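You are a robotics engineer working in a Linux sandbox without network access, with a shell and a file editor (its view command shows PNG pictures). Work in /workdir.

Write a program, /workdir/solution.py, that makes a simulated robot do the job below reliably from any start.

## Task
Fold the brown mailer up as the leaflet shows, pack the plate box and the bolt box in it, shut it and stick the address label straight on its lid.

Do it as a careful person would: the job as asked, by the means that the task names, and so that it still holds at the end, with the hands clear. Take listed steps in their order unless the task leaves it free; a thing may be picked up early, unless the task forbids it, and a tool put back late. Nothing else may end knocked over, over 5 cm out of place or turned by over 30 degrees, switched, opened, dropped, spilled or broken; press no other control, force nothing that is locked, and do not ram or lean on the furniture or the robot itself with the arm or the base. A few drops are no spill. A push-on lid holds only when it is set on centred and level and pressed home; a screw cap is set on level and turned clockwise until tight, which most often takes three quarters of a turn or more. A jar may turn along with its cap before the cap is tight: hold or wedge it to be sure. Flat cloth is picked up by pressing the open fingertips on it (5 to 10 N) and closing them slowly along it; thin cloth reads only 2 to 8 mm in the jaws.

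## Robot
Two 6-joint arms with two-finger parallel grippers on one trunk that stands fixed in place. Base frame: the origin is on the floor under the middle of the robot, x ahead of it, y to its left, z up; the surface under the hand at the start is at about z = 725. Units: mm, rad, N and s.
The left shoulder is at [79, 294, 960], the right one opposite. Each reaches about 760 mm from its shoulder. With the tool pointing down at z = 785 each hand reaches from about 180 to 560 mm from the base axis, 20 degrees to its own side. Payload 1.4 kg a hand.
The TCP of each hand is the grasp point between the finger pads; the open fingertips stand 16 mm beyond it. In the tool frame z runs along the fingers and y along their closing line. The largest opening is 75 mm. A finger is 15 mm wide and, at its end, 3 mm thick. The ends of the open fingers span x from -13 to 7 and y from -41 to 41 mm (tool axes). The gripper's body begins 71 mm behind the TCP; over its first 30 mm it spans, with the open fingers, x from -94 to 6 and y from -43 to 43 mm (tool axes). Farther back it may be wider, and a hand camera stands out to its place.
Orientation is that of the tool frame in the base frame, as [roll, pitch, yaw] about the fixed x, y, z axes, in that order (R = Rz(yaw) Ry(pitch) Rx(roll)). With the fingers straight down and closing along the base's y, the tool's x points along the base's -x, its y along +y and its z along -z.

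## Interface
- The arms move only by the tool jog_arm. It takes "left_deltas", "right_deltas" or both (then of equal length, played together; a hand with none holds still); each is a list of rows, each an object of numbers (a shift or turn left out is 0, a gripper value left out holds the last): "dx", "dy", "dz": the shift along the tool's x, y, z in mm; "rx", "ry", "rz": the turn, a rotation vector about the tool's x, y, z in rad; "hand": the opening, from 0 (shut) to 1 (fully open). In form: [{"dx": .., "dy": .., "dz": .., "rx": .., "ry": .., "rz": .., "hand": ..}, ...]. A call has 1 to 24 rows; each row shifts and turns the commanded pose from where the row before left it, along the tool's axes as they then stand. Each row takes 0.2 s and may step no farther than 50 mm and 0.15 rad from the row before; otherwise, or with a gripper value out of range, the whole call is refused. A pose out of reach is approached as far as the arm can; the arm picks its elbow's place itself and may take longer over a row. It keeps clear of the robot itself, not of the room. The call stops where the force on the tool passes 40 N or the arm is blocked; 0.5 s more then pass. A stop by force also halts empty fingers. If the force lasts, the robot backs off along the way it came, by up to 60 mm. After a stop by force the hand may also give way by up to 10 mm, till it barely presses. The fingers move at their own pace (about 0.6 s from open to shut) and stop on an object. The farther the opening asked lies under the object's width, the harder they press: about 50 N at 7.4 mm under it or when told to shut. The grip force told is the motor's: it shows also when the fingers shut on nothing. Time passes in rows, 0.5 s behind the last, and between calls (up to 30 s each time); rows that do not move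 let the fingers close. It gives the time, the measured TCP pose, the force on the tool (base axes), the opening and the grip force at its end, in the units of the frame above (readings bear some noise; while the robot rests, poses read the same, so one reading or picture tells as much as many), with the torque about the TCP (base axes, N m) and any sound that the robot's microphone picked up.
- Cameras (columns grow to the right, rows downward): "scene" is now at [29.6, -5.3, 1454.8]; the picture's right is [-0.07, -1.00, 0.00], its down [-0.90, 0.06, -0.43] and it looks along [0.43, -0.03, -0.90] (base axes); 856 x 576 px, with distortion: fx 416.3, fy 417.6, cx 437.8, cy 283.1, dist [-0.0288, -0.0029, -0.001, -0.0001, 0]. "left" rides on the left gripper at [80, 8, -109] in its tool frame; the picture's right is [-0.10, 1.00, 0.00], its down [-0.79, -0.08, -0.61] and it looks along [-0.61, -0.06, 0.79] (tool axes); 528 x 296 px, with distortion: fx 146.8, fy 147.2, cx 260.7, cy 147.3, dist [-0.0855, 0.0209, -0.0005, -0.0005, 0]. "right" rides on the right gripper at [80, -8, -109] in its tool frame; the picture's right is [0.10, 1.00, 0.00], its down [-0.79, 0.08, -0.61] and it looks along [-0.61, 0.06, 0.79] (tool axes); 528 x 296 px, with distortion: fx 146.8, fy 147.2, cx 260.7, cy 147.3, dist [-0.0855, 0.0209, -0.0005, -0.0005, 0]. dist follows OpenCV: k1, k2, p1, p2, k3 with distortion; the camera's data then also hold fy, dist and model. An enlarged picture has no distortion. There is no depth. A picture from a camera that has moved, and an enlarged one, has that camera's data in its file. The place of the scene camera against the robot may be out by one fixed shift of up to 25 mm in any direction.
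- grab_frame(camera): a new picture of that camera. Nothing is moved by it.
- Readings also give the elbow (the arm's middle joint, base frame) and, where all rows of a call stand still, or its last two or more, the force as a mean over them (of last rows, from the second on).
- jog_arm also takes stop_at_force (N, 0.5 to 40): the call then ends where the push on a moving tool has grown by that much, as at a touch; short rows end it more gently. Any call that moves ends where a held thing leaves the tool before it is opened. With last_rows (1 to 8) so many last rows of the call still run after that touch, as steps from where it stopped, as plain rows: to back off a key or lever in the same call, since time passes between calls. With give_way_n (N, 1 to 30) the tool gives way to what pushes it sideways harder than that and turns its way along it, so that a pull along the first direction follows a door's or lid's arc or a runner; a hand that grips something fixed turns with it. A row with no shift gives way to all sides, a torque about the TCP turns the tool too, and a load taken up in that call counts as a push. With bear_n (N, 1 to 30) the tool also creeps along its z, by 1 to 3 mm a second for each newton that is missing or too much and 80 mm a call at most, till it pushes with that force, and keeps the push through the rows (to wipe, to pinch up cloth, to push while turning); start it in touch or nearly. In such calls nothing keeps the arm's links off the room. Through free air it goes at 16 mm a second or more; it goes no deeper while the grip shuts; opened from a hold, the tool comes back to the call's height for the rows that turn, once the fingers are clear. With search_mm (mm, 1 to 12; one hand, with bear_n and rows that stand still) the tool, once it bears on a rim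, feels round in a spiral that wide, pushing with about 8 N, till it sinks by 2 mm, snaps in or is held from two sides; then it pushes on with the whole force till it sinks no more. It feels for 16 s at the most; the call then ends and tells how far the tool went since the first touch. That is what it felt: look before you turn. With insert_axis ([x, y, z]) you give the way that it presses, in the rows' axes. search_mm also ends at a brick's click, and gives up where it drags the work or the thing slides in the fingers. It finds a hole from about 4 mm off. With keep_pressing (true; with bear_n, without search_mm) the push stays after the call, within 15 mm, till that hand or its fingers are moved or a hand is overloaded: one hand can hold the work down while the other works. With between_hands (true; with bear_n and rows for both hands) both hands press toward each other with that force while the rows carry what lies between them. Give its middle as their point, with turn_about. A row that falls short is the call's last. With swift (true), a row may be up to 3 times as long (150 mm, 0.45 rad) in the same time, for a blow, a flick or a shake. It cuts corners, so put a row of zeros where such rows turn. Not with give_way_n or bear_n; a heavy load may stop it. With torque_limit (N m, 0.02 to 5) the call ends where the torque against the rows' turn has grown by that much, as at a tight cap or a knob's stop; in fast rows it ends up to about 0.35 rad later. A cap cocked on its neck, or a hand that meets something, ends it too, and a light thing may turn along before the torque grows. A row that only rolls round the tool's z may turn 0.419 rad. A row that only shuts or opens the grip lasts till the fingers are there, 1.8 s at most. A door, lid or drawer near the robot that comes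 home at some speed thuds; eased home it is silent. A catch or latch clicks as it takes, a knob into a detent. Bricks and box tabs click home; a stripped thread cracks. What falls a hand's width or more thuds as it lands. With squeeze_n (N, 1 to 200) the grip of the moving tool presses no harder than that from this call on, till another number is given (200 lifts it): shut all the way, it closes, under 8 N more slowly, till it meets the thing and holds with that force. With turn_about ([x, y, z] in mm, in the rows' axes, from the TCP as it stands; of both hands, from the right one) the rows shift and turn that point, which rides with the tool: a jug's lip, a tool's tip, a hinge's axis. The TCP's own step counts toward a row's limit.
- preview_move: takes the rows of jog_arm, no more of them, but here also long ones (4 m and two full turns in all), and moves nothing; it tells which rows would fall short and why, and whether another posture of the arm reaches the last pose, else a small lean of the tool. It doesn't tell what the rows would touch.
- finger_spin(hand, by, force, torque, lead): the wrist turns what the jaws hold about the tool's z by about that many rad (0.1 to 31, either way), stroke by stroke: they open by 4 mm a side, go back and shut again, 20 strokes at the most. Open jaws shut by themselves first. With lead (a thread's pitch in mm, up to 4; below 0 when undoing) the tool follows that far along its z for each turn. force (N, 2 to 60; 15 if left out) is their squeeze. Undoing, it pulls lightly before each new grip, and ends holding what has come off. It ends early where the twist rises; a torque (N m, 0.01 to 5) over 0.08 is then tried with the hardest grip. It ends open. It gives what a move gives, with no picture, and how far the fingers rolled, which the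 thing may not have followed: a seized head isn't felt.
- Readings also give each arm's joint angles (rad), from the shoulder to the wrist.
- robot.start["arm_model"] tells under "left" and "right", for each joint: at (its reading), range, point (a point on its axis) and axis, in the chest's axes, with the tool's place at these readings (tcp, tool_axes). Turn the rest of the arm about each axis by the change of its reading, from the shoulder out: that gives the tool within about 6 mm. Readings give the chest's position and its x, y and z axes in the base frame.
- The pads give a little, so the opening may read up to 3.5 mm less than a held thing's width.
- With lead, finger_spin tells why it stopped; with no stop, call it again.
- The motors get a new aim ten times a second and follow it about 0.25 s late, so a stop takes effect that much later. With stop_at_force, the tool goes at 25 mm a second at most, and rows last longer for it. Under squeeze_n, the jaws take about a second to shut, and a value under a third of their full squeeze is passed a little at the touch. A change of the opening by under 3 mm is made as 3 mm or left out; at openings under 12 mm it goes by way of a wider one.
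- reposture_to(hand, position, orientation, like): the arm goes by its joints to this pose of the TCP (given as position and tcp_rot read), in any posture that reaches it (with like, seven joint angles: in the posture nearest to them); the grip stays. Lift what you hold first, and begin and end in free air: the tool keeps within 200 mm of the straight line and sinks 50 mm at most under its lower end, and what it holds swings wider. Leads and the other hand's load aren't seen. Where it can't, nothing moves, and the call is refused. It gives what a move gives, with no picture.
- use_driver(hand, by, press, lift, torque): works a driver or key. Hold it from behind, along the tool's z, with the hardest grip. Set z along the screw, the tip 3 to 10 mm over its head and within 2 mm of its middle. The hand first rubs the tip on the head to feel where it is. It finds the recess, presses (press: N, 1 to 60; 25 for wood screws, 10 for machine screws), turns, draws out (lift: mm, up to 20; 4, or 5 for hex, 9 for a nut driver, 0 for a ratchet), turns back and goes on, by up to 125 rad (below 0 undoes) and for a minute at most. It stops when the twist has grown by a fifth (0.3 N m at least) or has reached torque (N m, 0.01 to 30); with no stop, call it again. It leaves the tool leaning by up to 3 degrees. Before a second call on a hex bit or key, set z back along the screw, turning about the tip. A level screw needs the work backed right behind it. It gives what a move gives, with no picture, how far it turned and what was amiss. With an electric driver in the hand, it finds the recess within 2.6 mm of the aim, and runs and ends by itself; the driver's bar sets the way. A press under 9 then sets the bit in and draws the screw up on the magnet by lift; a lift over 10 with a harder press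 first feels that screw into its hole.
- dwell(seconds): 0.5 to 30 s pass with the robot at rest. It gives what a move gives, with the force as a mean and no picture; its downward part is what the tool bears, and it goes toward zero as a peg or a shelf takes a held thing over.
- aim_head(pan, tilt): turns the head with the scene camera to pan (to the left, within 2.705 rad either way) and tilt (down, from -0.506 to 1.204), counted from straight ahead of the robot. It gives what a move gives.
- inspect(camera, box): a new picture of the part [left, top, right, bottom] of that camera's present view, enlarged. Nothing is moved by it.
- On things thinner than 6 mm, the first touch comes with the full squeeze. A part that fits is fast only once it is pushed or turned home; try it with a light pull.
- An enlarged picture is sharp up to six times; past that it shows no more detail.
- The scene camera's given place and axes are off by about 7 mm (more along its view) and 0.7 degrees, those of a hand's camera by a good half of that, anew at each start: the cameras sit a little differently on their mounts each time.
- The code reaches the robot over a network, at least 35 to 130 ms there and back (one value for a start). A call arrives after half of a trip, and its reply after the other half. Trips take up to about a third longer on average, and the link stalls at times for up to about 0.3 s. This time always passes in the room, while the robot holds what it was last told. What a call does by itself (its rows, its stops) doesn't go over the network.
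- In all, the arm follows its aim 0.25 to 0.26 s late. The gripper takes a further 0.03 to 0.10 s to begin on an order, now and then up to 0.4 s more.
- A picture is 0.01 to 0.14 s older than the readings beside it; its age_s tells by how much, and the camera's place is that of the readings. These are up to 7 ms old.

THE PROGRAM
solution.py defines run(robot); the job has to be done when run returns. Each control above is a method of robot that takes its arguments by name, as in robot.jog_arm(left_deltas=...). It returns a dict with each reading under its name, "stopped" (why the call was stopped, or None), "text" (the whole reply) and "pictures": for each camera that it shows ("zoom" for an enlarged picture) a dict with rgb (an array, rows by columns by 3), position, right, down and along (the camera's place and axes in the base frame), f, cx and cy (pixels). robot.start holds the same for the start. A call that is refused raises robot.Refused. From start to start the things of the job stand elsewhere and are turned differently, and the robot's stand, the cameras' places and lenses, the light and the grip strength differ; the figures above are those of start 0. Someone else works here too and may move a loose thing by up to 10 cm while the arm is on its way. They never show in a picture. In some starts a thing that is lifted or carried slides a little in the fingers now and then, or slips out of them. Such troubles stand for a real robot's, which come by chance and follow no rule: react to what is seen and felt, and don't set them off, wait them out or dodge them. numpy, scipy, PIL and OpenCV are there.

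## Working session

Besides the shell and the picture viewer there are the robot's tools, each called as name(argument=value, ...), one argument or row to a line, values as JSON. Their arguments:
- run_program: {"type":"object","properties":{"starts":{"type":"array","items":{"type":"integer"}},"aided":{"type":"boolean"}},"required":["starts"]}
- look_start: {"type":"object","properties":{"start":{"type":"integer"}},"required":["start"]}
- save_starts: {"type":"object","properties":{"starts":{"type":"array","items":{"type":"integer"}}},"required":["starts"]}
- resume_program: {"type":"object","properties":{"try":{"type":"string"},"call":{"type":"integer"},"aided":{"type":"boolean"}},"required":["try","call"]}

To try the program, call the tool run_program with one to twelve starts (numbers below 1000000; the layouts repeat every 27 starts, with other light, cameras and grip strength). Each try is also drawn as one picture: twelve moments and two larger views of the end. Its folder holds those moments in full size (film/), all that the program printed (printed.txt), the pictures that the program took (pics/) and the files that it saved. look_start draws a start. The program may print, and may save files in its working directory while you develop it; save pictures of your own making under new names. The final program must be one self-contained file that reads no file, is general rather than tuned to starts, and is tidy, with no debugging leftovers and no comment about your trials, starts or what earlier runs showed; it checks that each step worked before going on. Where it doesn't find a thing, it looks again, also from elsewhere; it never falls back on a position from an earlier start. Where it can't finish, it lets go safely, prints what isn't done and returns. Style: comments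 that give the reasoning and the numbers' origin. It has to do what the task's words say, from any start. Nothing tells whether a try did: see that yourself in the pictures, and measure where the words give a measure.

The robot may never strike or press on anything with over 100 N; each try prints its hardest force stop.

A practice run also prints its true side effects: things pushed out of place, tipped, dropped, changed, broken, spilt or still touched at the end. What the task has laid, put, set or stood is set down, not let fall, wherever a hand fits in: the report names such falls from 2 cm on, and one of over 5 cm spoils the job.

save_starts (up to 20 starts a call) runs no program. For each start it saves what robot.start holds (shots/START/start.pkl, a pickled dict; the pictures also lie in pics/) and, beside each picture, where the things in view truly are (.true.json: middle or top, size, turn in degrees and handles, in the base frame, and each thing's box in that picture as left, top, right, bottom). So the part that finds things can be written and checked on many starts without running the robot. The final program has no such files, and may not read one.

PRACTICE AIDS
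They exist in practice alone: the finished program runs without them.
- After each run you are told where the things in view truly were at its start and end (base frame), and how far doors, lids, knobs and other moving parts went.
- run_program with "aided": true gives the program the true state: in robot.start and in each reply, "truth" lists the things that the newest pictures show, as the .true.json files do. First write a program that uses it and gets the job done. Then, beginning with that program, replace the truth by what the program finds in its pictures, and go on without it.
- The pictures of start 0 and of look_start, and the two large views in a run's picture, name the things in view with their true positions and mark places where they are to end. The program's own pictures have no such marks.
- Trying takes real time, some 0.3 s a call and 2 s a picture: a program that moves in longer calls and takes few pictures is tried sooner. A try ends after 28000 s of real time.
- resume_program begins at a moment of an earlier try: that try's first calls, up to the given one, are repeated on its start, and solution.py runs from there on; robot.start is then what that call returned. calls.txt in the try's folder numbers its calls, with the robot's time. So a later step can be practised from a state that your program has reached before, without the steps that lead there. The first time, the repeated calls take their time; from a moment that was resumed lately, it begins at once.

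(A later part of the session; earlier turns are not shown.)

run_program(
  starts=[186,188,78,213,65,139,189,190,191,187,168,166],
  aided=true,
)

```text
start 186: the program ran to its end; ended at 1657 s after 832 calls; force stops 0; side effects: none; picture: runs/143_start186/film.png
truly, at the start (base frame, mm): brown mailer middle [474.0, 97.0, 726.0], turned -69.0 degrees; plate box middle [411.0, 535.0, 735.0], turned 168.0 degrees; brown mailer inside top [478.0, 99.0, 728.0], turned -69.0 degrees; bolt box middle [541.0, 372.0, 734.0], turned -50.0 degrees; address label middle [538.0, -265.0, 800.0], turned -59.0 degrees; brown mailer front wall middle [388.0, 63.0, 726.0], turned to 0.0 degrees (shut 90.0, open 0.0); brown mailer right front ear middle [437.0, -59.0, 726.0], turned to -0.0 degrees (shut 90.0, open 0.0); brown mailer left inner wall middle [398.0, 292.0, 726.0], turned to 0.0 degrees (shut 90.0, open 0.0); brown mailer left wall top middle [410.0, 260.0, 726.0], turned to 0.0 degrees (shut 90.0, open 0.0); brown mailer left front ear middle [340.0, 187.0, 726.0], turned to -0.0 degrees (shut 90.0, open 0.0); brown mailer left outer wall middle [423.0, 228.0, 726.0], turned to 0.0 degrees (shut 90.0, open 0.0); brown mailer right outer wall middle [525.0, -33.0, 726.0], turned to 0.0 degrees (shut 90.0, open 0.0); brown mailer right wall top middle [538.0, -65.0, 726.0], turned to 0.0 degrees (shut 90.0, open 0.0); brown mailer left back ear middle [511.0, 254.0, 726.0], turned to 0.0 degrees (shut 90.0, open 0.0); brown mailer right inner wall middle [550.0, -97.0, 726.0], turned to 0.0 degrees (shut 90.0, open 0.0); brown mailer right back ear middle [608.0, 8.0, 726.0], turned to 0.0 degrees (shut 90.0, open 0.0)
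truly, at the end (base frame, mm): brown mailer middle [422.0, 73.0, 726.0], turned -49.0 degrees; address label middle [418.0, 66.0, 789.0], turned -51.0 degrees; brown mailer left wall top middle [352.0, 152.0, 790.0], turned to 89.9 degrees (shut 90.0, open 0.0); brown mailer left outer wall middle [350.0, 154.0, 758.0], turned to 89.6 degrees (shut 90.0, open 0.0); brown mailer left lid wing middle [357.0, 146.0, 764.0], turned to 89.1 degrees (shut 90.0, open 0.0); brown mailer left inner wall middle [355.0, 149.0, 759.0], turned to 89.5 degrees (shut 90.0, open 0.0); brown mailer left front ear middle [326.0, 129.0, 757.0], turned to 89.5 degrees (shut 90.0, open 0.0); label feeder middle [577.0, -242.0, 762.0], turned -59.0 degrees; brown mailer back wall middle [467.0, 113.0, 758.0], turned to 91.2 degrees (shut 90.0, open 0.0); brown mailer lid middle [422.0, 73.0, 787.0], turned to 91.0 degrees (shut 90.0, open 0.0); brown mailer tuck flap middle [378.0, 34.0, 757.0], turned to 88.6 degrees (shut 90.0, open 0.0); brown mailer front wall middle [375.0, 32.0, 758.0], turned to 89.2 degrees (shut 90.0, open 0.0); brown mailer right front ear middle [466.0, -29.0, 757.0], turned to 89.5 degrees (shut 90.0, open 0.0)
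truly, parts that move: brown mailer front wall turns from 90 (shut) to 0 (open) degrees: 0 at the start, 0 to 132.9 on the way, 89.2 at the end; brown mailer right front ear turns from 90 (shut) to 0 (open) degrees: -0 at the start, -1.3 to 158 on the way, 89.5 at the end; brown mailer left inner wall turns from 90 (shut) to 0 (open) degrees: 0 at the start, 0 to 122.3 on the way, 89.5 at the end; brown mailer left wall top turns from 90 (shut) to 0 (open) degrees: 0 at the start, -0.2 to 90.9 on the way, 89.9 at the end; brown mailer left front ear turns from 90 (shut) to 0 (open) degrees: -0 at the start, -0.3 to 155.7 on the way, 89.5 at the end; brown mailer left outer wall turns from 90 (shut) to 0 (open) degrees: 0 at the start, -0.1 to 93.2 on the way, 89.6 at the end; brown mailer right outer wall turns from 90 (shut) to 0 (open) degrees: 0 at the start, -0.9 to 90.5 on the way, 89.6 at the end; brown mailer right wall top turns from 90 (shut) to 0 (open) degrees: 0 at the start, -0.2 to 97.5 on the way, 93 at the end

start 188: the program ran to its end; ended at 1870 s after 937 calls; force stops 0; side effects: none; picture: runs/143_start188/film.png
truly, at the start (base frame, mm): brown mailer middle [352.0, 109.0, 726.0], turned -55.0 degrees; plate box middle [269.0, 583.0, 735.0], turned 71.0 degrees; brown mailer inside top [355.0, 111.0, 728.0], turned -55.0 degrees; bolt box middle [511.0, 440.0, 734.0], turned -35.0 degrees; address label middle [458.0, -201.0, 800.0], turned -88.0 degrees; brown mailer front wall middle [276.0, 56.0, 726.0], turned to 0.0 degrees (shut 90.0, open 0.0); brown mailer left back ear middle [351.0, 270.0, 726.0], turned to 0.0 degrees (shut 90.0, open 0.0); brown mailer right front ear middle [354.0, -52.0, 726.0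], turned to -0.0 degrees (shut 90.0, open 0.0); brown mailer left wall top middle [251.0, 252.0, 726.0], turned to 0.0 degrees (shut 90.0, open 0.0); brown mailer left inner wall middle [231.0, 280.0, 726.0], turned to 0.0 degrees (shut 90.0, open 0.0); brown mailer left outer wall middle [271.0, 223.0, 726.0], turned to 0.0 degrees (shut 90.0, open 0.0); brown mailer left lid wing middle [434.0, 315.0, 726.0], turned to 0.0 degrees (shut 90.0, open 0.0); brown mailer left front ear middle [201.0, 164.0, 726.0], turned to -0.0 degrees (shut 90.0, open 0.0); brown mailer right outer wall middle [433.0, -5.0, 726.0], turned to 0.0 degrees (shut 90.0, open 0.0); brown mailer right wall top middle [453.0, -34.0, 726.0], turned to 0.0 degrees (shut 90.0, open 0.0); brown mailer back wall middle [428.0, 163.0, 726.0], turned to -0.0 degrees (shut 90.0, open 0.0)
truly, at the end (base frame, mm): brown mailer middle [469.0, 124.0, 726.0], turned -64.0 degrees; address label middle [464.0, 118.0, 789.0], turned -67.0 degrees; brown mailer left wall top middle [423.0, 219.0, 790.0], turned to 89.0 degrees (shut 90.0, open 0.0); brown mailer left outer wall middle [422.0, 222.0, 758.0], turned to 89.6 degrees (shut 90.0, open 0.0); brown mailer left front ear middle [392.0, 204.0, 757.0], turned to 89.5 degrees (shut 90.0, open 0.0); brown mailer left lid wing middle [427.0, 212.0, 764.0], turned to 89.1 degrees (shut 90.0, open 0.0); brown mailer left inner wall middle [425.0, 216.0, 759.0], turned to 90.4 degrees (shut 90.0, open 0.0); label feeder middle [504.0, -200.0, 762.0], turned -88.0 degrees; brown mailer lid middle [469.0, 124.0, 787.0], turned to 91.0 degrees (shut 90.0, open 0.0); brown mailer front wall middle [413.0, 97.0, 758.0], turned to 89.2 degrees (shut 90.0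, open 0.0); brown mailer tuck flap middle [416.0, 99.0, 757.0], turned to 88.6 degrees (shut 90.0, open 0.0); brown mailer back wall middle [524.0, 150.0, 758.0], turned to 91.2 degrees (shut 90.0, open 0.0)
truly, parts that move: brown mailer front wall turns from 90 (shut) to 0 (open) degrees: 0 at the start, 0 to 134.4 on the way, 89.2 at the end; brown mailer left back ear turns from 90 (shut) to 0 (open) degrees: 0 at the start, -5.2 to 154.8 on the way, 89.6 at the end; brown mailer right front ear turns from 90 (shut) to 0 (open) degrees: -0 at the start, -0.8 to 161.5 on the way, 89.5 at the end; brown mailer left wall top turns from 90 (shut) to 0 (open) degrees: 0 at the start, -0.1 to 92.4 on the way, 89 at the end; brown mailer left inner wall turns from 90 (shut) to 0 (open) degrees: 0 at the start, 0 to 121.4 on the way, 90.4 at the end; brown mailer left outer wall turns from 90 (shut) to 0 (open) degrees: 0 at the start, -0.1 to 92.9 on the way, 89.6 at the end; brown mailer left lid wing turns from 90 (shut) to 0 (open) degrees: 0 at the start, 0 to 144.9 on the way, 89.1 at the end; brown mailer left front ear turns from 90 (shut) to 0 (open) degrees: -0 at the start, -0.8 to 152.8 on the way, 89.5 at the end

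start 78: the program ran to its end; ended at 1717 s after 879 calls; force stops 1, the hardest at 40 N; side effects: none; picture: runs/143_start78/film.png
truly, at the start (base frame, mm): brown mailer middle [474.0, 97.0, 726.0], turned -69.0 degrees; plate box middle [411.0, 535.0, 735.0], turned 168.0 degrees; brown mailer inside top [478.0, 99.0, 728.0], turned -69.0 degrees; bolt box middle [541.0, 372.0, 734.0], turned -50.0 degrees; address label middle [538.0, -265.0, 800.0], turned -59.0 degrees; brown mailer front wall middle [388.0, 63.0, 726.0], turned to 0.0 degrees (shut 90.0, open 0.0); brown mailer right front ear middle [437.0, -59.0, 726.0], turned to -0.0 degrees (shut 90.0, open 0.0); brown mailer left front ear middle [340.0, 187.0, 726.0], turned to -0.0 degrees (shut 90.0, open 0.0); brown mailer right outer wall middle [525.0, -33.0, 726.0], turned to 0.0 degrees (shut 90.0, open 0.0); brown mailer right wall top middle [538.0, -65.0, 726.0], turned to 0.0 degrees (shut 90.0, open 0.0); brown mailer right inner wall middle [550.0, -97.0, 726.0], turned to 0.0 degrees (shut 90.0, open 0.0); brown mailer left outer wall middle [423.0, 228.0, 726.0], turned to 0.0 degrees (shut 90.0, open 0.0); brown mailer left wall top middle [410.0, 260.0, 726.0], turned to 0.0 degrees (shut 90.0, open 0.0); brown mailer back wall middle [561.0, 131.0, 726.0], turned to -0.0 degrees (shut 90.0, open 0.0); brown mailer right back ear middle [608.0, 8.0, 726.0], turned to 0.0 degrees (shut 90.0, open 0.0); brown mailer left inner wall middle [398.0, 292.0, 726.0], turned to 0.0 degrees (shut 90.0, open 0.0)
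truly, at the end (base frame, mm): brown mailer middle [417.0, 49.0, 726.0], turned -52.0 degrees; address label middle [412.0, 42.0, 789.0], turned -53.0 degrees; brown mailer left wall top middle [352.0, 131.0, 790.0], turned to 89.7 degrees (shut 90.0, open 0.0); brown mailer left outer wall middle [350.0, 134.0, 758.0], turned to 89.6 degrees (shut 90.0, open 0.0); brown mailer left lid wing middle [357.0, 125.0, 764.0], turned to 89.1 degrees (shut 90.0, open 0.0); brown mailer left inner wall middle [354.0, 128.0, 759.0], turned to 89.7 degrees (shut 90.0, open 0.0); brown mailer left front ear middle [325.0, 110.0, 757.0], turned to 89.5 degrees (shut 90.0, open 0.0); label feeder middle [577.0, -242.0, 762.0], turned -59.0 degrees; brown mailer back wall middle [465.0, 87.0, 758.0], turned to 91.2 degrees (shut 90.0, open 0.0); brown mailer lid middle [417.0, 49.0, 787.0], turned to 91.0 degrees (shut 90.0, open 0.0); brown mailer right front ear middle [455.0, -55.0, 757.0], turned to 89.5 degrees (shut 90.0, open 0.0); brown mailer right wall top middle [482.0, -34.0, 789.0], turned to 91.7 degrees (shut 90.0, open 0.0); brown mailer right outer wall middle [484.0, -36.0, 758.0], turned to 89.6 degrees (shut 90.0, open 0.0); brown mailer tuck flap middle [371.0, 12.0, 757.0], turned to 88.6 degrees (shut 90.0, open 0.0); brown mailer right lid wing middle [478.0, -27.0, 764.0], turned to 89.0 degrees (shut 90.0, open 0.0); brown mailer front wall middle [368.0, 10.0, 758.0], turned to 89.2 degrees (shut 90.0, open 0.0)
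truly, parts that move: brown mailer front wall turns from 90 (shut) to 0 (open) degrees: 0 at the start, 0 to 132.8 on the way, 89.2 at the end; brown mailer right front ear turns from 90 (shut) to 0 (open) degrees: -0 at the start, -1.4 to 152.8 on the way, 89.5 at the end; brown mailer left front ear turns from 90 (shut) to 0 (open) degrees: -0 at the start, -0.3 to 156.3 on the way, 89.5 at the end; brown mailer right outer wall turns from 90 (shut) to 0 (open) degrees: 0 at the start, -0.9 to 90.5 on the way, 89.6 at the end; brown mailer right wall top turns from 90 (shut) to 0 (open) degrees: 0 at the start, -0.3 to 97 on the way, 91.7 at the end; brown mailer right inner wall turns from 90 (shut) to 0 (open) degrees: 0 at the start, 0 to 108.1 on the way, 87.6 at the end; brown mailer left outer wall turns from 90 (shut) to 0 (open) degrees: 0 at the start, -0.1 to 93.3 on the way, 89.6 at the end; brown mailer left wall top turns from 90 (shut) to 0 (open) degrees: 0 at the start, -0.2 to 91.4 on the way, 89.7 at the end

start 213: the program ran to its end; ended at 1660 s after 813 calls; force stops 0; side effects: none; picture: runs/143_start213/film.png
truly, at the start (base frame, mm): brown mailer middle [474.0, 97.0, 726.0], turned -69.0 degrees; plate box middle [411.0, 535.0, 735.0], turned 168.0 degrees; brown mailer inside top [478.0, 99.0, 728.0], turned -69.0 degrees; bolt box middle [541.0, 372.0, 734.0], turned -50.0 degrees; address label middle [539.0, -265.0, 800.0], turned -59.0 degrees; brown mailer left front ear middle [340.0, 187.0, 726.0], turned to -0.0 degrees (shut 90.0, open 0.0); brown mailer right front ear middle [437.0, -59.0, 726.0], turned to -0.0 degrees (shut 90.0, open 0.0); brown mailer left wall top middle [410.0,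 260.0, 726.0], turned to 0.0 degrees (shut 90.0, open 0.0); brown mailer left inner wall middle [397.0, 292.0, 726.0], turned to 0.0 degrees (shut 90.0, open 0.0); brown mailer front wall middle [388.0, 64.0, 726.0], turned to 0.0 degrees (shut 90.0, open 0.0); brown mailer left outer wall middle [423.0, 228.0, 726.0], turned to 0.0 degrees (shut 90.0, open 0.0); brown mailer left back ear middle [511.0, 254.0, 726.0], turned to 0.0 degrees (shut 90.0, open 0.0); brown mailer right outer wall middle [525.0, -33.0, 726.0], turned to 0.0 degrees (shut 90.0, open 0.0); brown mailer right wall top middle [538.0, -65.0, 726.0], turned to 0.0 degrees (shut 90.0, open 0.0); brown mailer right inner wall middle [550.0, -97.0, 726.0], turned to 0.0 degrees (shut 90.0, open 0.0); brown mailer back wall middle [561.0, 132.0, 726.0], turned to -0.0 degrees (shut 90.0, open 0.0)
truly, at the end (base frame, mm): brown mailer middle [439.0, 46.0, 726.0], turned -54.0 degrees; address label middle [433.0, 41.0, 789.0], turned -57.0 degrees; brown mailer left wall top middle [378.0, 132.0, 790.0], turned to 83.2 degrees (shut 90.0, open 0.0); brown mailer left outer wall middle [376.0, 134.0, 758.0], turned to 89.6 degrees (shut 90.0, open 0.0); brown mailer left inner wall middle [380.0, 129.0, 759.0], turned to 96.1 degrees (shut 90.0, open 0.0); brown mailer left lid wing middle [382.0, 125.0, 764.0], turned to 89.1 degrees (shut 90.0, open 0.0); brown mailer left front ear middle [350.0, 111.0, 757.0], turned to 89.5 degrees (shut 90.0, open 0.0); label feeder middle [578.0, -242.0, 762.0], turned -58.0 degrees; brown mailer lid middle [439.0, 46.0, 787.0], turned to 91.0 degrees (shut 90.0, open 0.0); brown mailer right front ear middle [472.0, -59.0, 757.0], turned to 89.5 degrees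 (shut 90.0, open 0.0); brown mailer back wall middle [488.0, 82.0, 758.0], turned to 91.2 degrees (shut 90.0, open 0.0); brown mailer right wall top middle [500.0, -39.0, 789.0], turned to 91.8 degrees (shut 90.0, open 0.0); brown mailer right outer wall middle [502.0, -42.0, 758.0], turned to 89.6 degrees (shut 90.0, open 0.0); brown mailer right lid wing middle [496.0, -33.0, 764.0], turned to 89.0 degrees (shut 90.0, open 0.0)
truly, parts that move: brown mailer left front ear turns from 90 (shut) to 0 (open) degrees: -0 at the start, -1 to 160.7 on the way, 89.5 at the end; brown mailer right front ear turns from 90 (shut) to 0 (open) degrees: -0 at the start, -21.1 to 155.6 on the way, 89.5 at the end; brown mailer left wall top turns from 90 (shut) to 0 (open) degrees: 0 at the start, -0.1 to 84.5 on the way, 83.2 at the end; brown mailer left inner wall turns from 90 (shut) to 0 (open) degrees: 0 at the start, 0 to 122.6 on the way, 96.1 at the end; brown mailer front wall turns from 90 (shut) to 0 (open) degrees: 0 at the start, 0 to 134.6 on the way, 89.2 at the end; brown mailer left outer wall turns from 90 (shut) to 0 (open) degrees: 0 at the start, -0.1 to 93.5 on the way, 89.6 at the end; brown mailer left back ear turns from 90 (shut) to 0 (open) degrees: 0 at the start, -3.3 to 157 on the way, 89.6 at the end; brown mailer right outer wall turns from 90 (shut) to 0 (open) degrees: 0 at the start, -0.1 to 90.5 on the way, 89.6 at the end

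start 65: the program ran to its end; ended at 1507 s after 752 calls; force stops 0; side effects: none; picture: runs/143_start65/film.png
truly, at the start (base frame, mm): brown mailer middle [406.0, 119.0, 726.0], turned -75.0 degrees; plate box middle [456.0, 459.0, 735.0], turned -160.0 degrees; brown mailer inside top [410.0, 120.0, 728.0], turned -75.0 degrees; bolt box middle [605.0, 386.0, 734.0], turned 93.0 degrees; address label middle [534.0, -109.0, 800.0], turned -114.0 degrees; brown mailer right front ear middle [350.0, -32.0, 726.0], turned to -0.0 degrees (shut 90.0, open 0.0); brown mailer front wall middle [316.0, 96.0, 726.0], turned to 0.0 degrees (shut 90.0, open 0.0); brown mailer right outer wall middle [441.0, -16.0, 726.0], turned to 0.0 degrees (shut 90.0, open 0.0); brown mailer right wall top middle [450.0, -50.0, 726.0], turned to 0.0 degrees (shut 90.0, open 0.0); brown mailer left front ear middle [284.0, 224.0, 726.0], turned to -0.0 degrees (shut 90.0, open 0.0); brown mailer left inner wall middle [353.0, 321.0, 726.0], turned to 0.0 degrees (shut 90.0, open 0.0); brown mailer left wall top middle [362.0, 288.0, 726.0], turned to 0.0 degrees (shut 90.0, open 0.0); brown mailer left outer wall middle [370.0, 255.0, 726.0], turned to 0.0 degrees (shut 90.0, open 0.0); brown mailer right inner wall middle [458.0, -83.0, 726.0], turned to 0.0 degrees (shut 90.0, open 0.0); brown mailer right back ear middle [528.0, 14.0, 726.0], turned to 0.0 degrees (shut 90.0, open 0.0); brown mailer back wall middle [496.0, 142.0, 726.0], turned to -0.0 degrees (shut 90.0, open 0.0)
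truly, at the end (base frame, mm): brown mailer middle [414.0, 71.0, 726.0], turned -117.0 degrees; plate box middle [456.0, 459.0, 735.0], turned -160.0 degrees; brown mailer inside top [418.0, 70.0, 728.0], turned -117.0 degrees; bolt box middle [605.0, 386.0, 734.0], turned 93.0 degrees; address label middle [405.0, -50.0, 760.0], turned 63.0 degrees; brown mailer left front ear middle [430.0, 181.0, 758.0], turned to 89.5 degrees (shut 90.0, open 0.0); brown mailer left wall top middle [462.0, 165.0, 790.0], turned to 81.0 degrees (shut 90.0, open 0.0); brown mailer left lid wing middle [522.0, 151.0, 851.0], turned to 12.5 degrees (shut 90.0, open 0.0); brown mailer left outer wall middle [463.0, 168.0, 758.0], turned to 89.6 degrees (shut 90.0, open 0.0); brown mailer left inner wall middle [460.0, 162.0, 760.0], turned to 98.2 degrees (shut 90.0, open 0.0); brown mailer right inner wall middle [339.0, -77.0, 798.0], turned to 46.7 degrees (shut 90.0, open 0.0); brown mailer right lid wing middle [419.0, -66.0, 850.0], turned to -2.0 degrees (shut 90.0, open 0.0); brown mailer front wall middle [358.0, 100.0, 758.0], turned to 87.8 degrees (shut 90.0, open 0.0); brown mailer left back ear middle [493.0, 150.0, 757.0], turned to 89.5 degrees (shut 90.0, open 0.0); brown mailer right wall top middle [341.0, -74.0, 765.0], turned to 6.1 degrees (shut 90.0, open 0.0); brown mailer tuck flap middle [475.0, 41.0, 937.0], turned to 0.0 degrees (shut 90.0, open 0.0)
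truly, parts that move: brown mailer right front ear turns from 90 (shut) to 0 (open) degrees: -0 at the start, -0 to 157 on the way, 91.4 at the end; brown mailer front wall turns from 90 (shut) to 0 (open) degrees: 0 at the start, 0 to 132.1 on the way, 87.8 at the end; brown mailer right outer wall turns from 90 (shut) to 0 (open) degrees: 0 at the start, 0 to 72.2 on the way, 35 at the end; brown mailer right wall top turns from 90 (shut) to 0 (open) degrees: 0 at the start, -1.9 to 17.6 on the way, 6.1 at the end; brown mailer left front ear turns from 90 (shut) to 0 (open) degrees: -0 at the start, -0.1 to 157.1 on the way, 89.5 at the end; brown mailer left inner wall turns from 90 (shut) to 0 (open) degrees: 0 at the start, 0 to 122.4 on the way, 98.2 at the end; brown mailer left wall top turns from 90 (shut) to 0 (open) degrees: 0 at the start, -0.2 to 87.3 on the way, 81 at the end; brown mailer left outer wall turns from 90 (shut) to 0 (open) degrees: 0 at the start, -1.2 to 93.3 on the way, 89.6 at the end
Backing out at 681 s: stopped in row 12 (right hand): the arm was blocked (hand on something outside); the commanded pose is now the measured one
Backing out at 1319 s: the finger is held back
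Backing out at 1363 s: the finger is held back
Backing out at 1416 s: the finger is held back
Backing out at 1462 s: the finger is held back
Backing out at 1491 s: the mailer is not where it was

start 139: the program ran to its end; ended at 1876 s after 897 calls; force stops 1, the hardest at 42 N; side effects: none; picture: runs/143_start139/film.png
truly, at the start (base frame, mm): brown mailer middle [526.0, 241.0, 726.0], turned 155.0 degrees; plate box middle [444.0, 441.0, 735.0], turned 16.0 degrees; brown mailer inside top [524.0, 237.0, 728.0], turned 155.0 degrees; bolt box middle [502.0, 601.0, 734.0], turned 44.0 degrees; address label middle [359.0, -178.0, 800.0], turned -62.0 degrees; brown mailer right lid wing middle [337.0, 125.0, 726.0], turned to 0.0 degrees (shut 90.0, open 0.0); brown mailer tuck flap middle [409.0, -5.0, 726.0], turned to -0.0 degrees (shut 90.0, open 0.0); brown mailer lid middle [447.0, 74.0, 726.0], turned to -0.0 degrees (shut 90.0, open 0.0); label feeder middle [399.0, -157.0, 762.0], turned -62.0 degrees; brown mailer right back ear middle [367.0, 214.0, 726.0], turned to 0.0 degrees (shut 90.0, open 0.0); brown mailer back wall middle [486.0, 156.0, 726.0], turned to -0.0 degrees (shut 90.0, open 0.0); brown mailer left lid wing middle [555.0, 21.0, 726.0], turned to 0.0 degrees (shut 90.0, open 0.0); brown mailer right outer wall middle [399.0, 301.0, 726.0], turned to 0.0 degrees (shut 90.0, open 0.0); brown mailer right wall top middle [368.0, 316.0, 726.0], turned to 0.0 degrees (shut 90.0, open 0.0); brown mailer right inner wall middle [337.0, 330.0, 726.0], turned to 0.0 degrees (shut 90.0, open 0.0); brown mailer left back ear middle [606.0, 101.0, 726.0], turned to 0.0 degrees (shut 90.0, open 0.0)
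truly, at the end (base frame, mm): brown mailer middle [464.0, 109.0, 726.0], turned -67.0 degrees; address label middle [460.0, 104.0, 789.0], turned -69.0 degrees; brown mailer left wall top middle [423.0, 206.0, 790.0], turned to 90.0 degrees (shut 90.0, open 0.0); brown mailer left outer wall middle [421.0, 209.0, 758.0], turned to 89.6 degrees (shut 90.0, open 0.0); brown mailer left front ear middle [391.0, 193.0, 757.0], turned to 89.5 degrees (shut 90.0, open 0.0); brown mailer left lid wing middle [426.0, 199.0, 764.0], turned to 89.1 degrees (shut 90.0, open 0.0); brown mailer left inner wall middle [424.0, 203.0, 758.0], turned to 89.3 degrees (shut 90.0, open 0.0); label feeder middle [399.0, -157.0, 762.0], turned -62.0 degrees; brown mailer lid middle [464.0, 109.0, 787.0], turned to 91.0 degrees (shut 90.0, open 0.0); brown mailer front wall middle [407.0, 85.0, 758.0], turned to 89.2 degrees (shut 90.0, open 0.0); brown mailer tuck flap middle [409.0, 86.0, 757.0], turned to 88.6 degrees (shut 90.0, open 0.0); brown mailer back wall middle [520.0, 133.0, 758.0], turned to 91.2 degrees (shut 90.0, open 0.0)
truly, parts that move: brown mailer right lid wing turns from 90 (shut) to 0 (open) degrees: 0 at the start, -1 to 146.5 on the way, 89 at the end; brown mailer tuck flap turns from 90 (shut) to 0 (open) degrees: -0 at the start, -8.5 to 140 on the way, 88.6 at the end; brown mailer lid turns from 90 (shut) to 0 (open) degrees: -0 at the start, -37.9 to 91 on the way, 91 at the end; brown mailer right back ear turns from 90 (shut) to 0 (open) degrees: 0 at the start, -4.9 to 159.9 on the way, 89.5 at the end; brown mailer back wall turns from 90 (shut) to 0 (open) degrees: -0 at the start, -0 to 91.2 on the way, 91.2 at the end; brown mailer left lid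 wing turns from 90 (shut) to 0 (open) degrees: 0 at the start, -9.9 to 145.4 on the way, 89.1 at the end; brown mailer right outer wall turns from 90 (shut) to 0 (open) degrees: 0 at the start, -0.1 to 90.5 on the way, 89.6 at the end; brown mailer right wall top turns from 90 (shut) to 0 (open) degrees: 0 at the start, -0.2 to 96 on the way, 92.2 at the end

start 189: the program ran to its end; ended at 1728 s after 854 calls; force stops 0; side effects: none; picture: runs/143_start189/film.png
truly, at the start (base frame, mm): brown mailer middle [401.0, -50.0, 726.0], turned -55.0 degrees; plate box middle [487.0, 348.0, 735.0], turned 123.0 degrees; brown mailer inside top [404.0, -48.0, 728.0], turned -55.0 degrees; bolt box middle [306.0, 234.0, 734.0], turned -149.0 degrees; address label middle [451.0, -441.0, 800.0], turned -102.0 degrees; brown mailer front wall middle [326.0, -104.0, 726.0], turned to 0.0 degrees (shut 90.0, open 0.0); brown mailer left inner wall middle [280.0, 121.0, 726.0], turned to 0.0 degrees (shut 90.0, open 0.0); brown mailer left wall top middle [300.0, 93.0, 726.0], turned to 0.0 degrees (shut 90.0, open 0.0); brown mailer left outer wall middle [320.0, 64.0, 726.0], turned to 0.0 degrees (shut 90.0, open 0.0); brown mailer right front ear middle [403.0, -211.0, 726.0], turned to -0.0 degrees (shut 90.0, open 0.0); brown mailer left back ear middle [399.0, 111.0, 726.0], turned to 0.0 degrees (shut 90.0, open 0.0); brown mailer left front ear middle [250.0, 5.0, 726.0], turned to -0.0 degrees (shut 90.0, open 0.0); brown mailer right outer wall middle [482.0, -164.0, 726.0], turned to 0.0 degrees (shut 90.0, open 0.0); brown mailer left lid wing middle [483.0, 156.0, 726.0], turned to 0.0 degrees (shut 90.0, open 0.0); brown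 mailer right wall top middle [502.0, -193.0, 726.0], turned to 0.0 degrees (shut 90.0, open 0.0); brown mailer right inner wall middle [522.0, -220.0, 726.0], turned to 0.0 degrees (shut 90.0, open 0.0)
truly, at the end (base frame, mm): brown mailer middle [444.0, 63.0, 726.0], turned -71.0 degrees; address label middle [438.0, 57.0, 789.0], turned -74.0 degrees; label feeder middle [496.0, -451.0, 762.0], turned -102.0 degrees; brown mailer left wall top middle [410.0, 163.0, 790.0], turned to 82.8 degrees (shut 90.0, open 0.0); brown mailer left outer wall middle [409.0, 166.0, 758.0], turned to 89.6 degrees (shut 90.0, open 0.0); brown mailer left front ear middle [377.0, 152.0, 757.0], turned to 89.5 degrees (shut 90.0, open 0.0); brown mailer left inner wall middle [411.0, 159.0, 759.0], turned to 96.5 degrees (shut 90.0, open 0.0); brown mailer left lid wing middle [413.0, 156.0, 764.0], turned to 89.1 degrees (shut 90.0, open 0.0); brown mailer lid middle [444.0, 63.0, 787.0], turned to 91.0 degrees (shut 90.0, open 0.0); brown mailer front wall middle [385.0, 43.0, 758.0], turned to 89.2 degrees (shut 90.0, open 0.0); brown mailer tuck flap middle [388.0, 44.0, 757.0], turned to 88.6 degrees (shut 90.0, open 0.0); brown mailer back wall middle [501.0, 83.0, 758.0], turned to 91.2 degrees (shut 90.0, open 0.0); brown mailer right front ear middle [445.0, -47.0, 757.0], turned to 89.5 degrees (shut 90.0, open 0.0); brown mailer right wall top middle [477.0, -36.0, 789.0], turned to 91.3 degrees (shut 90.0, open 0.0); leaflet middle [721.0, -385.0, 858.0], turned -97.0 degrees
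truly, parts that move: brown mailer front wall turns from 90 (shut) to 0 (open) degrees: 0 at the start, 0 to 134 on the way, 89.2 at the end; brown mailer left inner wall turns from 90 (shut) to 0 (open) degrees: 0 at the start, 0 to 122.4 on the way, 96.5 at the end; brown mailer left wall top turns from 90 (shut) to 0 (open) degrees: 0 at the start, -0.2 to 84.3 on the way, 82.8 at the end; brown mailer left outer wall turns from 90 (shut) to 0 (open) degrees: 0 at the start, -0.5 to 94.5 on the way, 89.6 at the end; brown mailer right front ear turns from 90 (shut) to 0 (open) degrees: -0 at the start, -8.5 to 161.8 on the way, 89.5 at the end; brown mailer left back ear turns from 90 (shut) to 0 (open) degrees: 0 at the start, -2.8 to 161.1 on the way, 89.6 at the end; brown mailer left front ear turns from 90 (shut) to 0 (open) degrees: -0 at the start, -0.4 to 155.3 on the way, 89.5 at the end; brown mailer right outer wall turns from 90 (shut) to 0 (open) degrees: 0 at the start, -0.1 to 90.5 on the way, 89.6 at the end

start 190: the program ran to its end; ended at 2456 s after 1167 calls; force stops 1, the hardest at 40 N; side effects: none; picture: runs/143_start190/film.png
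truly, at the start (base frame, mm): brown mailer middle [348.0, 35.0, 726.0], turned -107.0 degrees; plate box middle [387.0, 444.0, 735.0], turned 5.0 degrees; brown mailer inside top [352.0, 33.0, 728.0], turned -107.0 degrees; bolt box middle [600.0, 233.0, 734.0], turned -106.0 degrees; address label middle [327.0, -321.0, 800.0], turned -92.0 degrees; brown mailer right outer wall middle [308.0, -99.0, 726.0], turned to 0.0 degrees (shut 90.0, open 0.0); brown mailer right wall top middle [297.0, -133.0, 726.0], turned to 0.0 degrees (shut 90.0, open 0.0); brown mailer right inner wall middle [288.0, -166.0, 726.0], turned to 0.0 degrees (shut 90.0, open 0.0); brown mailer right back ear middle [398.0, -119.0, 726.0], turned to 0.0 degrees (shut 90.0, open 0.0); brown mailer right front ear middle [222.0, -65.0, 726.0], turned to -0.0 degrees (shut 90.0, open 0.0); brown mailer back wall middle [437.0, 8.0, 726.0], turned to -0.0 degrees (shut 90.0, open 0.0); brown mailer front wall middle [259.0, 62.0, 726.0], turned to 0.0 degrees (shut 90.0, open 0.0); brown mailer right lid wing middle [491.0, -134.0, 726.0], turned to 0.0 degrees (shut 90.0, open 0.0); brown mailer left front ear middle [299.0, 188.0, 726.0], turned to -0.0 degrees (shut 90.0, open 0.0); label feeder middle [373.0, -322.0, 762.0], turned -92.0 degrees; brown mailer left wall top middle [399.0, 202.0, 726.0], turned to 0.0 degrees (shut 90.0, open 0.0)
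truly, at the end (base frame, mm): brown mailer middle [442.0, 15.0, 726.0], turned -75.0 degrees; address label middle [444.0, 12.0, 799.0], turned -76.0 degrees; label feeder middle [373.0, -322.0, 762.0], turned -92.0 degrees; brown mailer left wall top middle [415.0, 117.0, 790.0], turned to 89.8 degrees (shut 90.0, open 0.0); brown mailer left outer wall middle [414.0, 120.0, 758.0], turned to 89.6 degrees (shut 90.0, open 0.0); brown mailer left lid wing middle [414.0, 109.0, 774.0], turned to 88.8 degrees (shut 90.0, open 0.0); brown mailer left front ear middle [382.0, 108.0, 757.0], turned to 89.5 degrees (shut 90.0, open 0.0); brown mailer left inner wall middle [416.0, 113.0, 759.0], turned to 89.6 degrees (shut 90.0, open 0.0); brown mailer right front ear middle [436.0, -95.0, 757.0], turned to 89.5 degrees (shut 90.0, open 0.0); brown mailer right wall top middle [469.0, -86.0, 789.0], turned to 91.1 degrees (shut 90.0, open 0.0); brown mailer right lid wing middle [464.0, -80.0, 774.0], turned to 88.8 degrees (shut 90.0, open 0.0); brown mailer right outer wall middle [470.0, -90.0, 758.0], turned to 89.6 degrees (shut 90.0, open 0.0); brown mailer right inner wall middle [468.0, -83.0, 758.0], turned to 88.2 degrees (shut 90.0, open 0.0); brown mailer lid middle [443.0, 15.0, 797.0], turned to 81.9 degrees (shut 90.0, open 0.0)
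truly, parts that move: brown mailer right outer wall turns from 90 (shut) to 0 (open) degrees: 0 at the start, 0 to 90.4 on the way, 89.6 at the end; brown mailer right wall top turns from 90 (shut) to 0 (open) degrees: 0 at the start, -0.1 to 92.9 on the way, 91.1 at the end; brown mailer right inner wall turns from 90 (shut) to 0 (open) degrees: 0 at the start, 0 to 101.3 on the way, 88.2 at the end; brown mailer right back ear turns from 90 (shut) to 0 (open) degrees: 0 at the start, -5.4 to 161.5 on the way, 89.6 at the end; brown mailer right front ear turns from 90 (shut) to 0 (open) degrees: -0 at the start, -0.3 to 150 on the way, 89.5 at the end; brown mailer back wall turns from 90 (shut) to 0 (open) degrees: -0 at the start, -0.1 to 91.2 on the way, 91.2 at the end; brown mailer front wall turns from 90 (shut) to 0 (open) degrees: 0 at the start, 0 to 134 on the way, 89.4 at the end; brown mailer right lid wing turns from 90 (shut) to 0 (open) degrees: 0 at the start, -9.8 to 145.3 on the way, 88.8 at the end
Backing out at 1088 s: there is no room

start 191: the program ran to its end; ended at 1759 s after 896 calls; force stops 0; side effects: none; picture: runs/143_start191/film.png
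truly, at the start (base frame, mm): brown mailer middle [465.0, 60.0, 726.0], turned -48.0 degrees; plate box middle [396.0, 341.0, 735.0], turned 65.0 degrees; brown mailer inside top [468.0, 62.0, 728.0], turned -48.0 degrees; bolt box middle [546.0, 464.0, 734.0], turned -98.0 degrees; address label middle [326.0, -228.0, 800.0], turned -117.0 degrees; brown mailer front wall middle [396.0, -2.0, 726.0], turned to 0.0 degrees (shut 90.0, open 0.0); brown mailer left back ear middle [445.0, 220.0, 726.0], turned to 0.0 degrees (shut 90.0, open 0.0); brown mailer left inner wall middle [325.0, 215.0, 726.0], turned to 0.0 degrees (shut 90.0, open 0.0); brown mailer left front ear middle [308.0, 97.0, 726.0], turned to -0.0 degrees (shut 90.0, open 0.0); brown mailer left lid wing middle [522.0, 273.0, 726.0], turned to 0.0 degrees (shut 90.0, open 0.0); brown mailer left wall top middle [348.0, 190.0, 726.0], turned to 0.0 degrees (shut 90.0, open 0.0); label feeder middle [367.0, -249.0, 762.0], turned -117.0 degrees; brown mailer right front ear middle [486.0, -100.0, 726.0], turned to -0.0 degrees (shut 90.0, open 0.0); brown mailer left outer wall middle [371.0, 164.0, 726.0], turned to 0.0 degrees (shut 90.0, open 0.0); brown mailer right outer wall middle [559.0, -44.0, 726.0], turned to 0.0 degrees (shut 90.0, open 0.0); brown mailer right wall top middle [582.0, -70.0, 726.0], turned to 0.0 degrees (shut 90.0, open 0.0)
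truly, at the end (base frame, mm): brown mailer middle [446.0, 55.0, 726.0], turned -73.0 degrees; address label middle [444.0, 50.0, 789.0], turned -74.0 degrees; label feeder middle [367.0, -249.0, 762.0], turned -117.0 degrees; brown mailer left wall top middle [415.0, 155.0, 790.0], turned to 85.2 degrees (shut 90.0, open 0.0); brown mailer left outer wall middle [414.0, 158.0, 758.0], turned to 89.6 degrees (shut 90.0, open 0.0); brown mailer left front ear middle [382.0, 145.0, 757.0], turned to 89.5 degrees (shut 90.0, open 0.0); brown mailer left inner wall middle [416.0, 151.0, 759.0], turned to 94.2 degrees (shut 90.0, open 0.0); brown mailer left lid wing middle [417.0, 148.0, 764.0], turned to 89.1 degrees (shut 90.0, open 0.0); brown mailer lid middle [446.0, 55.0, 787.0], turned to 91.0 degrees (shut 90.0, open 0.0); brown mailer front wall middle [387.0, 36.0, 758.0], turned to 89.2 degrees (shut 90.0, open 0.0); brown mailer tuck flap middle [390.0, 37.0, 757.0], turned to 88.6 degrees (shut 90.0, open 0.0); brown mailer right front ear middle [445.0, -56.0, 757.0], turned to 89.5 degrees (shut 90.0, open 0.0); brown mailer back wall middle [504.0, 73.0, 758.0], turned to 91.2 degrees (shut 90.0, open 0.0); brown mailer right wall top middle [477.0, -46.0, 790.0], turned to 83.1 degrees (shut 90.0, open 0.0)
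truly, parts that move: brown mailer front wall turns from 90 (shut) to 0 (open) degrees: 0 at the start, 0 to 133.4 on the way, 89.2 at the end; brown mailer left back ear turns from 90 (shut) to 0 (open) degrees: 0 at the start, -4.4 to 156 on the way, 89.6 at the end; brown mailer left inner wall turns from 90 (shut) to 0 (open) degrees: 0 at the start, 0 to 124.3 on the way, 94.2 at the end; brown mailer left front ear turns from 90 (shut) to 0 (open) degrees: -0 at the start, -0.3 to 154.9 on the way, 89.5 at the end; brown mailer left lid wing turns from 90 (shut) to 0 (open) degrees: 0 at the start, -9.8 to 145.5 on the way, 89.1 at the end; brown mailer left wall top turns from 90 (shut) to 0 (open) degrees: 0 at the start, -0.1 to 89.1 on the way, 85.2 at the end; brown mailer right front ear turns from 90 (shut) to 0 (open) degrees: -0 at the start, -8.3 to 160.9 on the way, 89.5 at the end; brown mailer left outer wall turns from 90 (shut) to 0 (open) degrees: 0 at the start, -1 to 91.9 on the way, 89.6 at the end

start 187: the program ran to its end; ended at 1849 s after 929 calls; force stops 0; side effects: none; picture: runs/143_start187/film.png
truly, at the start (base frame, mm): brown mailer middle [445.0, 136.0, 726.0], turned -92.0 degrees; plate box middle [441.0, 571.0, 735.0], turned -131.0 degrees; brown mailer inside top [449.0, 136.0, 728.0], turned -92.0 degrees; bolt box middle [590.0, 327.0, 734.0], turned -3.0 degrees; address label middle [565.0, -279.0, 800.0], turned -70.0 degrees; brown mailer right front ear middle [348.0, 7.0, 726.0], turned to -0.0 degrees (shut 90.0, open 0.0); brown mailer right wall top middle [438.0, -39.0, 726.0], turned to 0.0 degrees (shut 90.0, open 0.0); brown mailer right outer wall middle [439.0, -4.0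, 726.0], turned to 0.0 degrees (shut 90.0, open 0.0); brown mailer right inner wall middle [437.0, -73.0, 726.0], turned to 0.0 degrees (shut 90.0, open 0.0); brown mailer front wall middle [352.0, 139.0, 726.0], turned to 0.0 degrees (shut 90.0, open 0.0); brown mailer left front ear middle [358.0, 272.0, 726.0], turned to -0.0 degrees (shut 90.0, open 0.0); brown mailer left outer wall middle [450.0, 276.0, 726.0], turned to 0.0 degrees (shut 90.0, open 0.0); brown mailer left wall top middle [451.0, 311.0, 726.0], turned to 0.0 degrees (shut 90.0, open 0.0); brown mailer left inner wall middle [452.0, 345.0, 726.0], turned to 0.0 degrees (shut 90.0, open 0.0); brown mailer right back ear middle [531.0, 0.0, 726.0], turned to 0.0 degrees (shut 90.0, open 0.0); brown mailer left back ear middle [541.0, 265.0, 726.0], turned to 0.0 degrees (shut 90.0, open 0.0)
truly, at the end (base frame, mm): brown mailer middle [449.0, -44.0, 726.0], turned -71.0 degrees; address label middle [446.0, -53.0, 789.0], turned -68.0 degrees; brown mailer right front ear middle [451.0, -154.0, 757.0], turned to 89.5 degrees (shut 90.0, open 0.0); brown mailer right wall top middle [483.0, -143.0, 790.0], turned to 86.9 degrees (shut 90.0, open 0.0); brown mailer right outer wall middle [484.0, -146.0, 758.0], turned to 89.6 degrees (shut 90.0, open 0.0); brown mailer right lid wing middle [481.0, -136.0, 764.0], turned to 89.1 degrees (shut 90.0, open 0.0); brown mailer right inner wall middle [482.0, -140.0, 759.0], turned to 92.4 degrees (shut 90.0, open 0.0); label feeder middle [607.0, -263.0, 762.0], turned -70.0 degrees; brown mailer front wall middle [390.0, -64.0, 758.0], turned to 89.3 degrees (shut 90.0, open 0.0); brown mailer tuck flap middle [393.0, -63.0, 757.0], turned to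 88.5 degrees (shut 90.0, open 0.0); brown mailer left wall top middle [414.0, 56.0, 790.0], turned to 88.1 degrees (shut 90.0, open 0.0); brown mailer left outer wall middle [413.0, 59.0, 758.0], turned to 89.6 degrees (shut 90.0, open 0.0); brown mailer lid middle [449.0, -44.0, 787.0], turned to 91.1 degrees (shut 90.0, open 0.0); brown mailer left front ear middle [382.0, 44.0, 757.0], turned to 89.5 degrees (shut 90.0, open 0.0); brown mailer left inner wall middle [416.0, 52.0, 759.0], turned to 91.3 degrees (shut 90.0, open 0.0); brown mailer left lid wing middle [417.0, 48.0, 764.0], turned to 89.1 degrees (shut 90.0, open 0.0)
truly, parts that move: brown mailer right front ear turns from 90 (shut) to 0 (open) degrees: -0 at the start, -1.2 to 158.1 on the way, 89.5 at the end; brown mailer right wall top turns from 90 (shut) to 0 (open) degrees: 0 at the start, -0.2 to 90.7 on the way, 86.9 at the end; brown mailer right outer wall turns from 90 (shut) to 0 (open) degrees: 0 at the start, -0.9 to 90.4 on the way, 89.6 at the end; brown mailer right inner wall turns from 90 (shut) to 0 (open) degrees: 0 at the start, 0 to 121 on the way, 92.4 at the end; brown mailer front wall turns from 90 (shut) to 0 (open) degrees: 0 at the start, 0 to 134.6 on the way, 89.3 at the end; brown mailer left front ear turns from 90 (shut) to 0 (open) degrees: -0 at the start, -1.2 to 153 on the way, 89.5 at the end; brown mailer left outer wall turns from 90 (shut) to 0 (open) degrees: 0 at the start, -0.1 to 93.2 on the way, 89.6 at the end; brown mailer left wall top turns from 90 (shut) to 0 (open) degrees: 0 at the start, -0.2 to 93.6 on the way, 88.1 at the end

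start 168: the program ran to its end; ended at 2323 s after 1160 calls; force stops 0; side effects: none; picture: runs/143_start168/film.png
truly, at the start (base frame, mm): brown mailer middle [524.0, 84.0, 726.0], turned 95.0 degrees; plate box middle [353.0, 425.0, 735.0], turned -121.0 degrees; brown mailer inside top [520.0, 83.0, 728.0], turned 95.0 degrees; bolt box middle [498.0, 382.0, 734.0], turned -112.0 degrees; address label middle [314.0, -279.0, 800.0], turned -70.0 degrees; brown mailer left lid wing middle [351.0, -54.0, 726.0], turned to 0.0 degrees (shut 90.0, open 0.0); brown mailer right lid wing middle [328.0, 186.0, 726.0], turned to 0.0 degrees (shut 90.0, open 0.0); brown mailer right back ear middle [420.0, 207.0, 726.0], turned to 0.0 degrees (shut 90.0, open 0.0); brown mailer left back ear middle [445.0, -57.0, 726.0], turned to 0.0 degrees (shut 90.0, open 0.0); brown mailer lid middle [340.0, 66.0, 726.0], turned to -0.0 degrees (shut 90.0, open 0.0); label feeder middle [357.0, -263.0, 762.0], turned -70.0 degrees; brown mailer tuck flap middle [253.0, 58.0, 726.0], turned to -0.0 degrees (shut 90.0, open 0.0); brown mailer back wall middle [431.0, 75.0, 726.0], turned to -0.0 degrees (shut 90.0, open 0.0); brown mailer right wall top middle [507.0, 258.0, 726.0], turned to 0.0 degrees (shut 90.0, open 0.0); brown mailer right outer wall middle [511.0, 223.0, 726.0], turned to 0.0 degrees (shut 90.0, open 0.0); brown mailer right inner wall middle [504.0, 292.0, 726.0], turned to 0.0 degrees (shut 90.0, open 0.0)
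truly, at the end (base frame, mm): brown mailer middle [466.0, 26.0, 726.0], turned -72.0 degrees; address label middle [463.0, 19.0, 789.0], turned -72.0 degrees; label feeder middle [356.0, -264.0, 762.0], turned -70.0 degrees; brown mailer left wall top middle [434.0, 126.0, 790.0], turned to 84.2 degrees (shut 90.0, open 0.0); brown mailer left outer wall middle [433.0, 129.0, 758.0], turned to 89.6 degrees (shut 90.0, open 0.0); brown mailer left front ear middle [401.0, 115.0, 757.0], turned to 89.5 degrees (shut 90.0, open 0.0); brown mailer left inner wall middle [435.0, 122.0, 759.0], turned to 95.1 degrees (shut 90.0, open 0.0); brown mailer left lid wing middle [436.0, 119.0, 764.0], turned to 89.1 degrees (shut 90.0, open 0.0); brown mailer right wall top middle [499.0, -74.0, 789.0], turned to 90.7 degrees (shut 90.0, open 0.0); brown mailer right outer wall middle [500.0, -77.0, 758.0], turned to 89.6 degrees (shut 90.0, open 0.0); brown mailer right lid wing middle [497.0, -67.0, 764.0], turned to 89.1 degrees (shut 90.0, open 0.0); brown mailer right inner wall middle [498.0, -70.0, 758.0], turned to 88.6 degrees (shut 90.0, open 0.0); brown mailer lid middle [467.0, 26.0, 787.0], turned to 91.0 degrees (shut 90.0, open 0.0)
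truly, parts that move: brown mailer left lid wing turns from 90 (shut) to 0 (open) degrees: 0 at the start, -0.1 to 145.9 on the way, 89.1 at the end; brown mailer right lid wing turns from 90 (shut) to 0 (open) degrees: 0 at the start, -10 to 145.2 on the way, 89.1 at the end; brown mailer right back ear turns from 90 (shut) to 0 (open) degrees: 0 at the start, -3 to 158.3 on the way, 89.6 at the end; brown mailer left back ear turns from 90 (shut) to 0 (open) degrees: 0 at the start, -3 to 159.4 on the way, 89.6 at the end; brown mailer lid turns from 90 (shut) to 0 (open) degrees: -0 at the start, -35.1 to 91.5 on the way, 91 at the end; brown mailer tuck flap turns from 90 (shut) to 0 (open) degrees: -0 at the start, -10.2 to 120.1 on the way, 88.6 at the end; brown mailer back wall turns from 90 (shut) to 0 (open) degrees: -0 at the start, -0 to 91.2 on the way, 91.2 at the end; brown mailer right wall top turns from 90 (shut) to 0 (open) degrees: 0 at the start, -0.2 to 98.4 on the way, 90.7 at the end
Backing out at 1437 s: stopped in row 6 (left hand): the arm was blocked; the commanded pose is now the measured one

start 166: the program ran to its end; ended at 2004 s after 1013 calls; force stops 0; side effects: none; picture: runs/143_start166/film.png
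truly, at the start (base frame, mm): brown mailer middle [526.0, 241.0, 726.0], turned 155.0 degrees; plate box middle [444.0, 441.0, 735.0], turned 16.0 degrees; brown mailer inside top [524.0, 237.0, 728.0], turned 155.0 degrees; bolt box middle [502.0, 601.0, 734.0], turned 44.0 degrees; address label middle [359.0, -178.0, 800.0], turned -62.0 degrees; brown mailer right inner wall middle [337.0, 330.0, 726.0], turned to 0.0 degrees (shut 90.0, open 0.0); brown mailer right wall top middle [368.0, 316.0, 726.0], turned to 0.0 degrees (shut 90.0, open 0.0); brown mailer right outer wall middle [399.0, 301.0, 726.0], turned to 0.0 degrees (shut 90.0, open 0.0); brown mailer right front ear middle [446.0, 380.0, 726.0], turned to -0.0 degrees (shut 90.0, open 0.0); brown mailer right back ear middle [367.0, 214.0, 726.0], turned to 0.0 degrees (shut 90.0, open 0.0); brown mailer right lid wing middle [337.0, 125.0, 726.0], turned to 0.0 degrees (shut 90.0, open 0.0); brown mailer tuck flap middle [409.0, -5.0, 726.0], turned to -0.0 degrees (shut 90.0, open 0.0); brown mailer lid middle [447.0, 74.0, 726.0], turned to -0.0 degrees (shut 90.0, open 0.0); label feeder middle [399.0, -157.0, 762.0], turned -62.0 degrees; brown mailer front wall middle [566.0, 324.0, 726.0], turned to 0.0 degrees (shut 90.0, open 0.0); brown mailer back wall middle [486.0, 156.0, 726.0], turned to -0.0 degrees (shut 90.0, open 0.0)
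truly, at the end (base frame, mm): brown mailer middle [448.0, 90.0, 726.0], turned -63.0 degrees; address label middle [444.0, 81.0, 789.0], turned -61.0 degrees; brown mailer left wall top middle [401.0, 184.0, 790.0], turned to 87.7 degrees (shut 90.0, open 0.0); brown mailer left outer wall middle [399.0, 187.0, 758.0], turned to 89.6 degrees (shut 90.0, open 0.0); brown mailer left lid wing middle [404.0, 177.0, 764.0], turned to 89.1 degrees (shut 90.0, open 0.0); brown mailer left inner wall middle [402.0, 181.0, 759.0], turned to 91.6 degrees (shut 90.0, open 0.0); brown mailer left front ear middle [370.0, 169.0, 757.0], turned to 89.5 degrees (shut 90.0, open 0.0); label feeder middle [398.0, -159.0, 762.0], turned -60.0 degrees; brown mailer lid middle [448.0, 90.0, 787.0], turned to 91.0 degrees (shut 90.0, open 0.0); brown mailer back wall middle [502.0, 118.0, 758.0], turned to 91.2 degrees (shut 90.0, open 0.0); brown mailer front wall middle [392.0, 63.0, 758.0], turned to 89.2 degrees (shut 90.0, open 0.0); brown mailer tuck flap middle [395.0, 64.0, 757.0], turned to 88.6 degrees (shut 90.0, open 0.0)
truly, parts that move: brown mailer right inner wall turns from 90 (shut) to 0 (open) degrees: 0 at the start, 0 to 110.4 on the way, 86.9 at the end; brown mailer right wall top turns from 90 (shut) to 0 (open) degrees: 0 at the start, -0.2 to 98.1 on the way, 92.5 at the end; brown mailer right outer wall turns from 90 (shut) to 0 (open) degrees: 0 at the start, -0.1 to 90.5 on the way, 89.6 at the end; brown mailer right front ear turns from 90 (shut) to 0 (open) degrees: -0 at the start, -10.1 to 158.4 on the way, 89.5 at the end; brown mailer right back ear turns from 90 (shut) to 0 (open) degrees: 0 at the start, -4.4 to 158 on the way, 89.6 at the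 end; brown mailer right lid wing turns from 90 (shut) to 0 (open) degrees: 0 at the start, -1.4 to 146.2 on the way, 89 at the end; brown mailer tuck flap turns from 90 (shut) to 0 (open) degrees: -0 at the start, -8.3 to 132 on the way, 88.6 at the end; brown mailer lid turns from 90 (shut) to 0 (open) degrees: -0 at the start, -38.6 to 91.1 on the way, 91 at the end
Backing out at 1318 s: stopped in row 5 (left hand): the arm was blocked; the commanded pose is now the measured one
```

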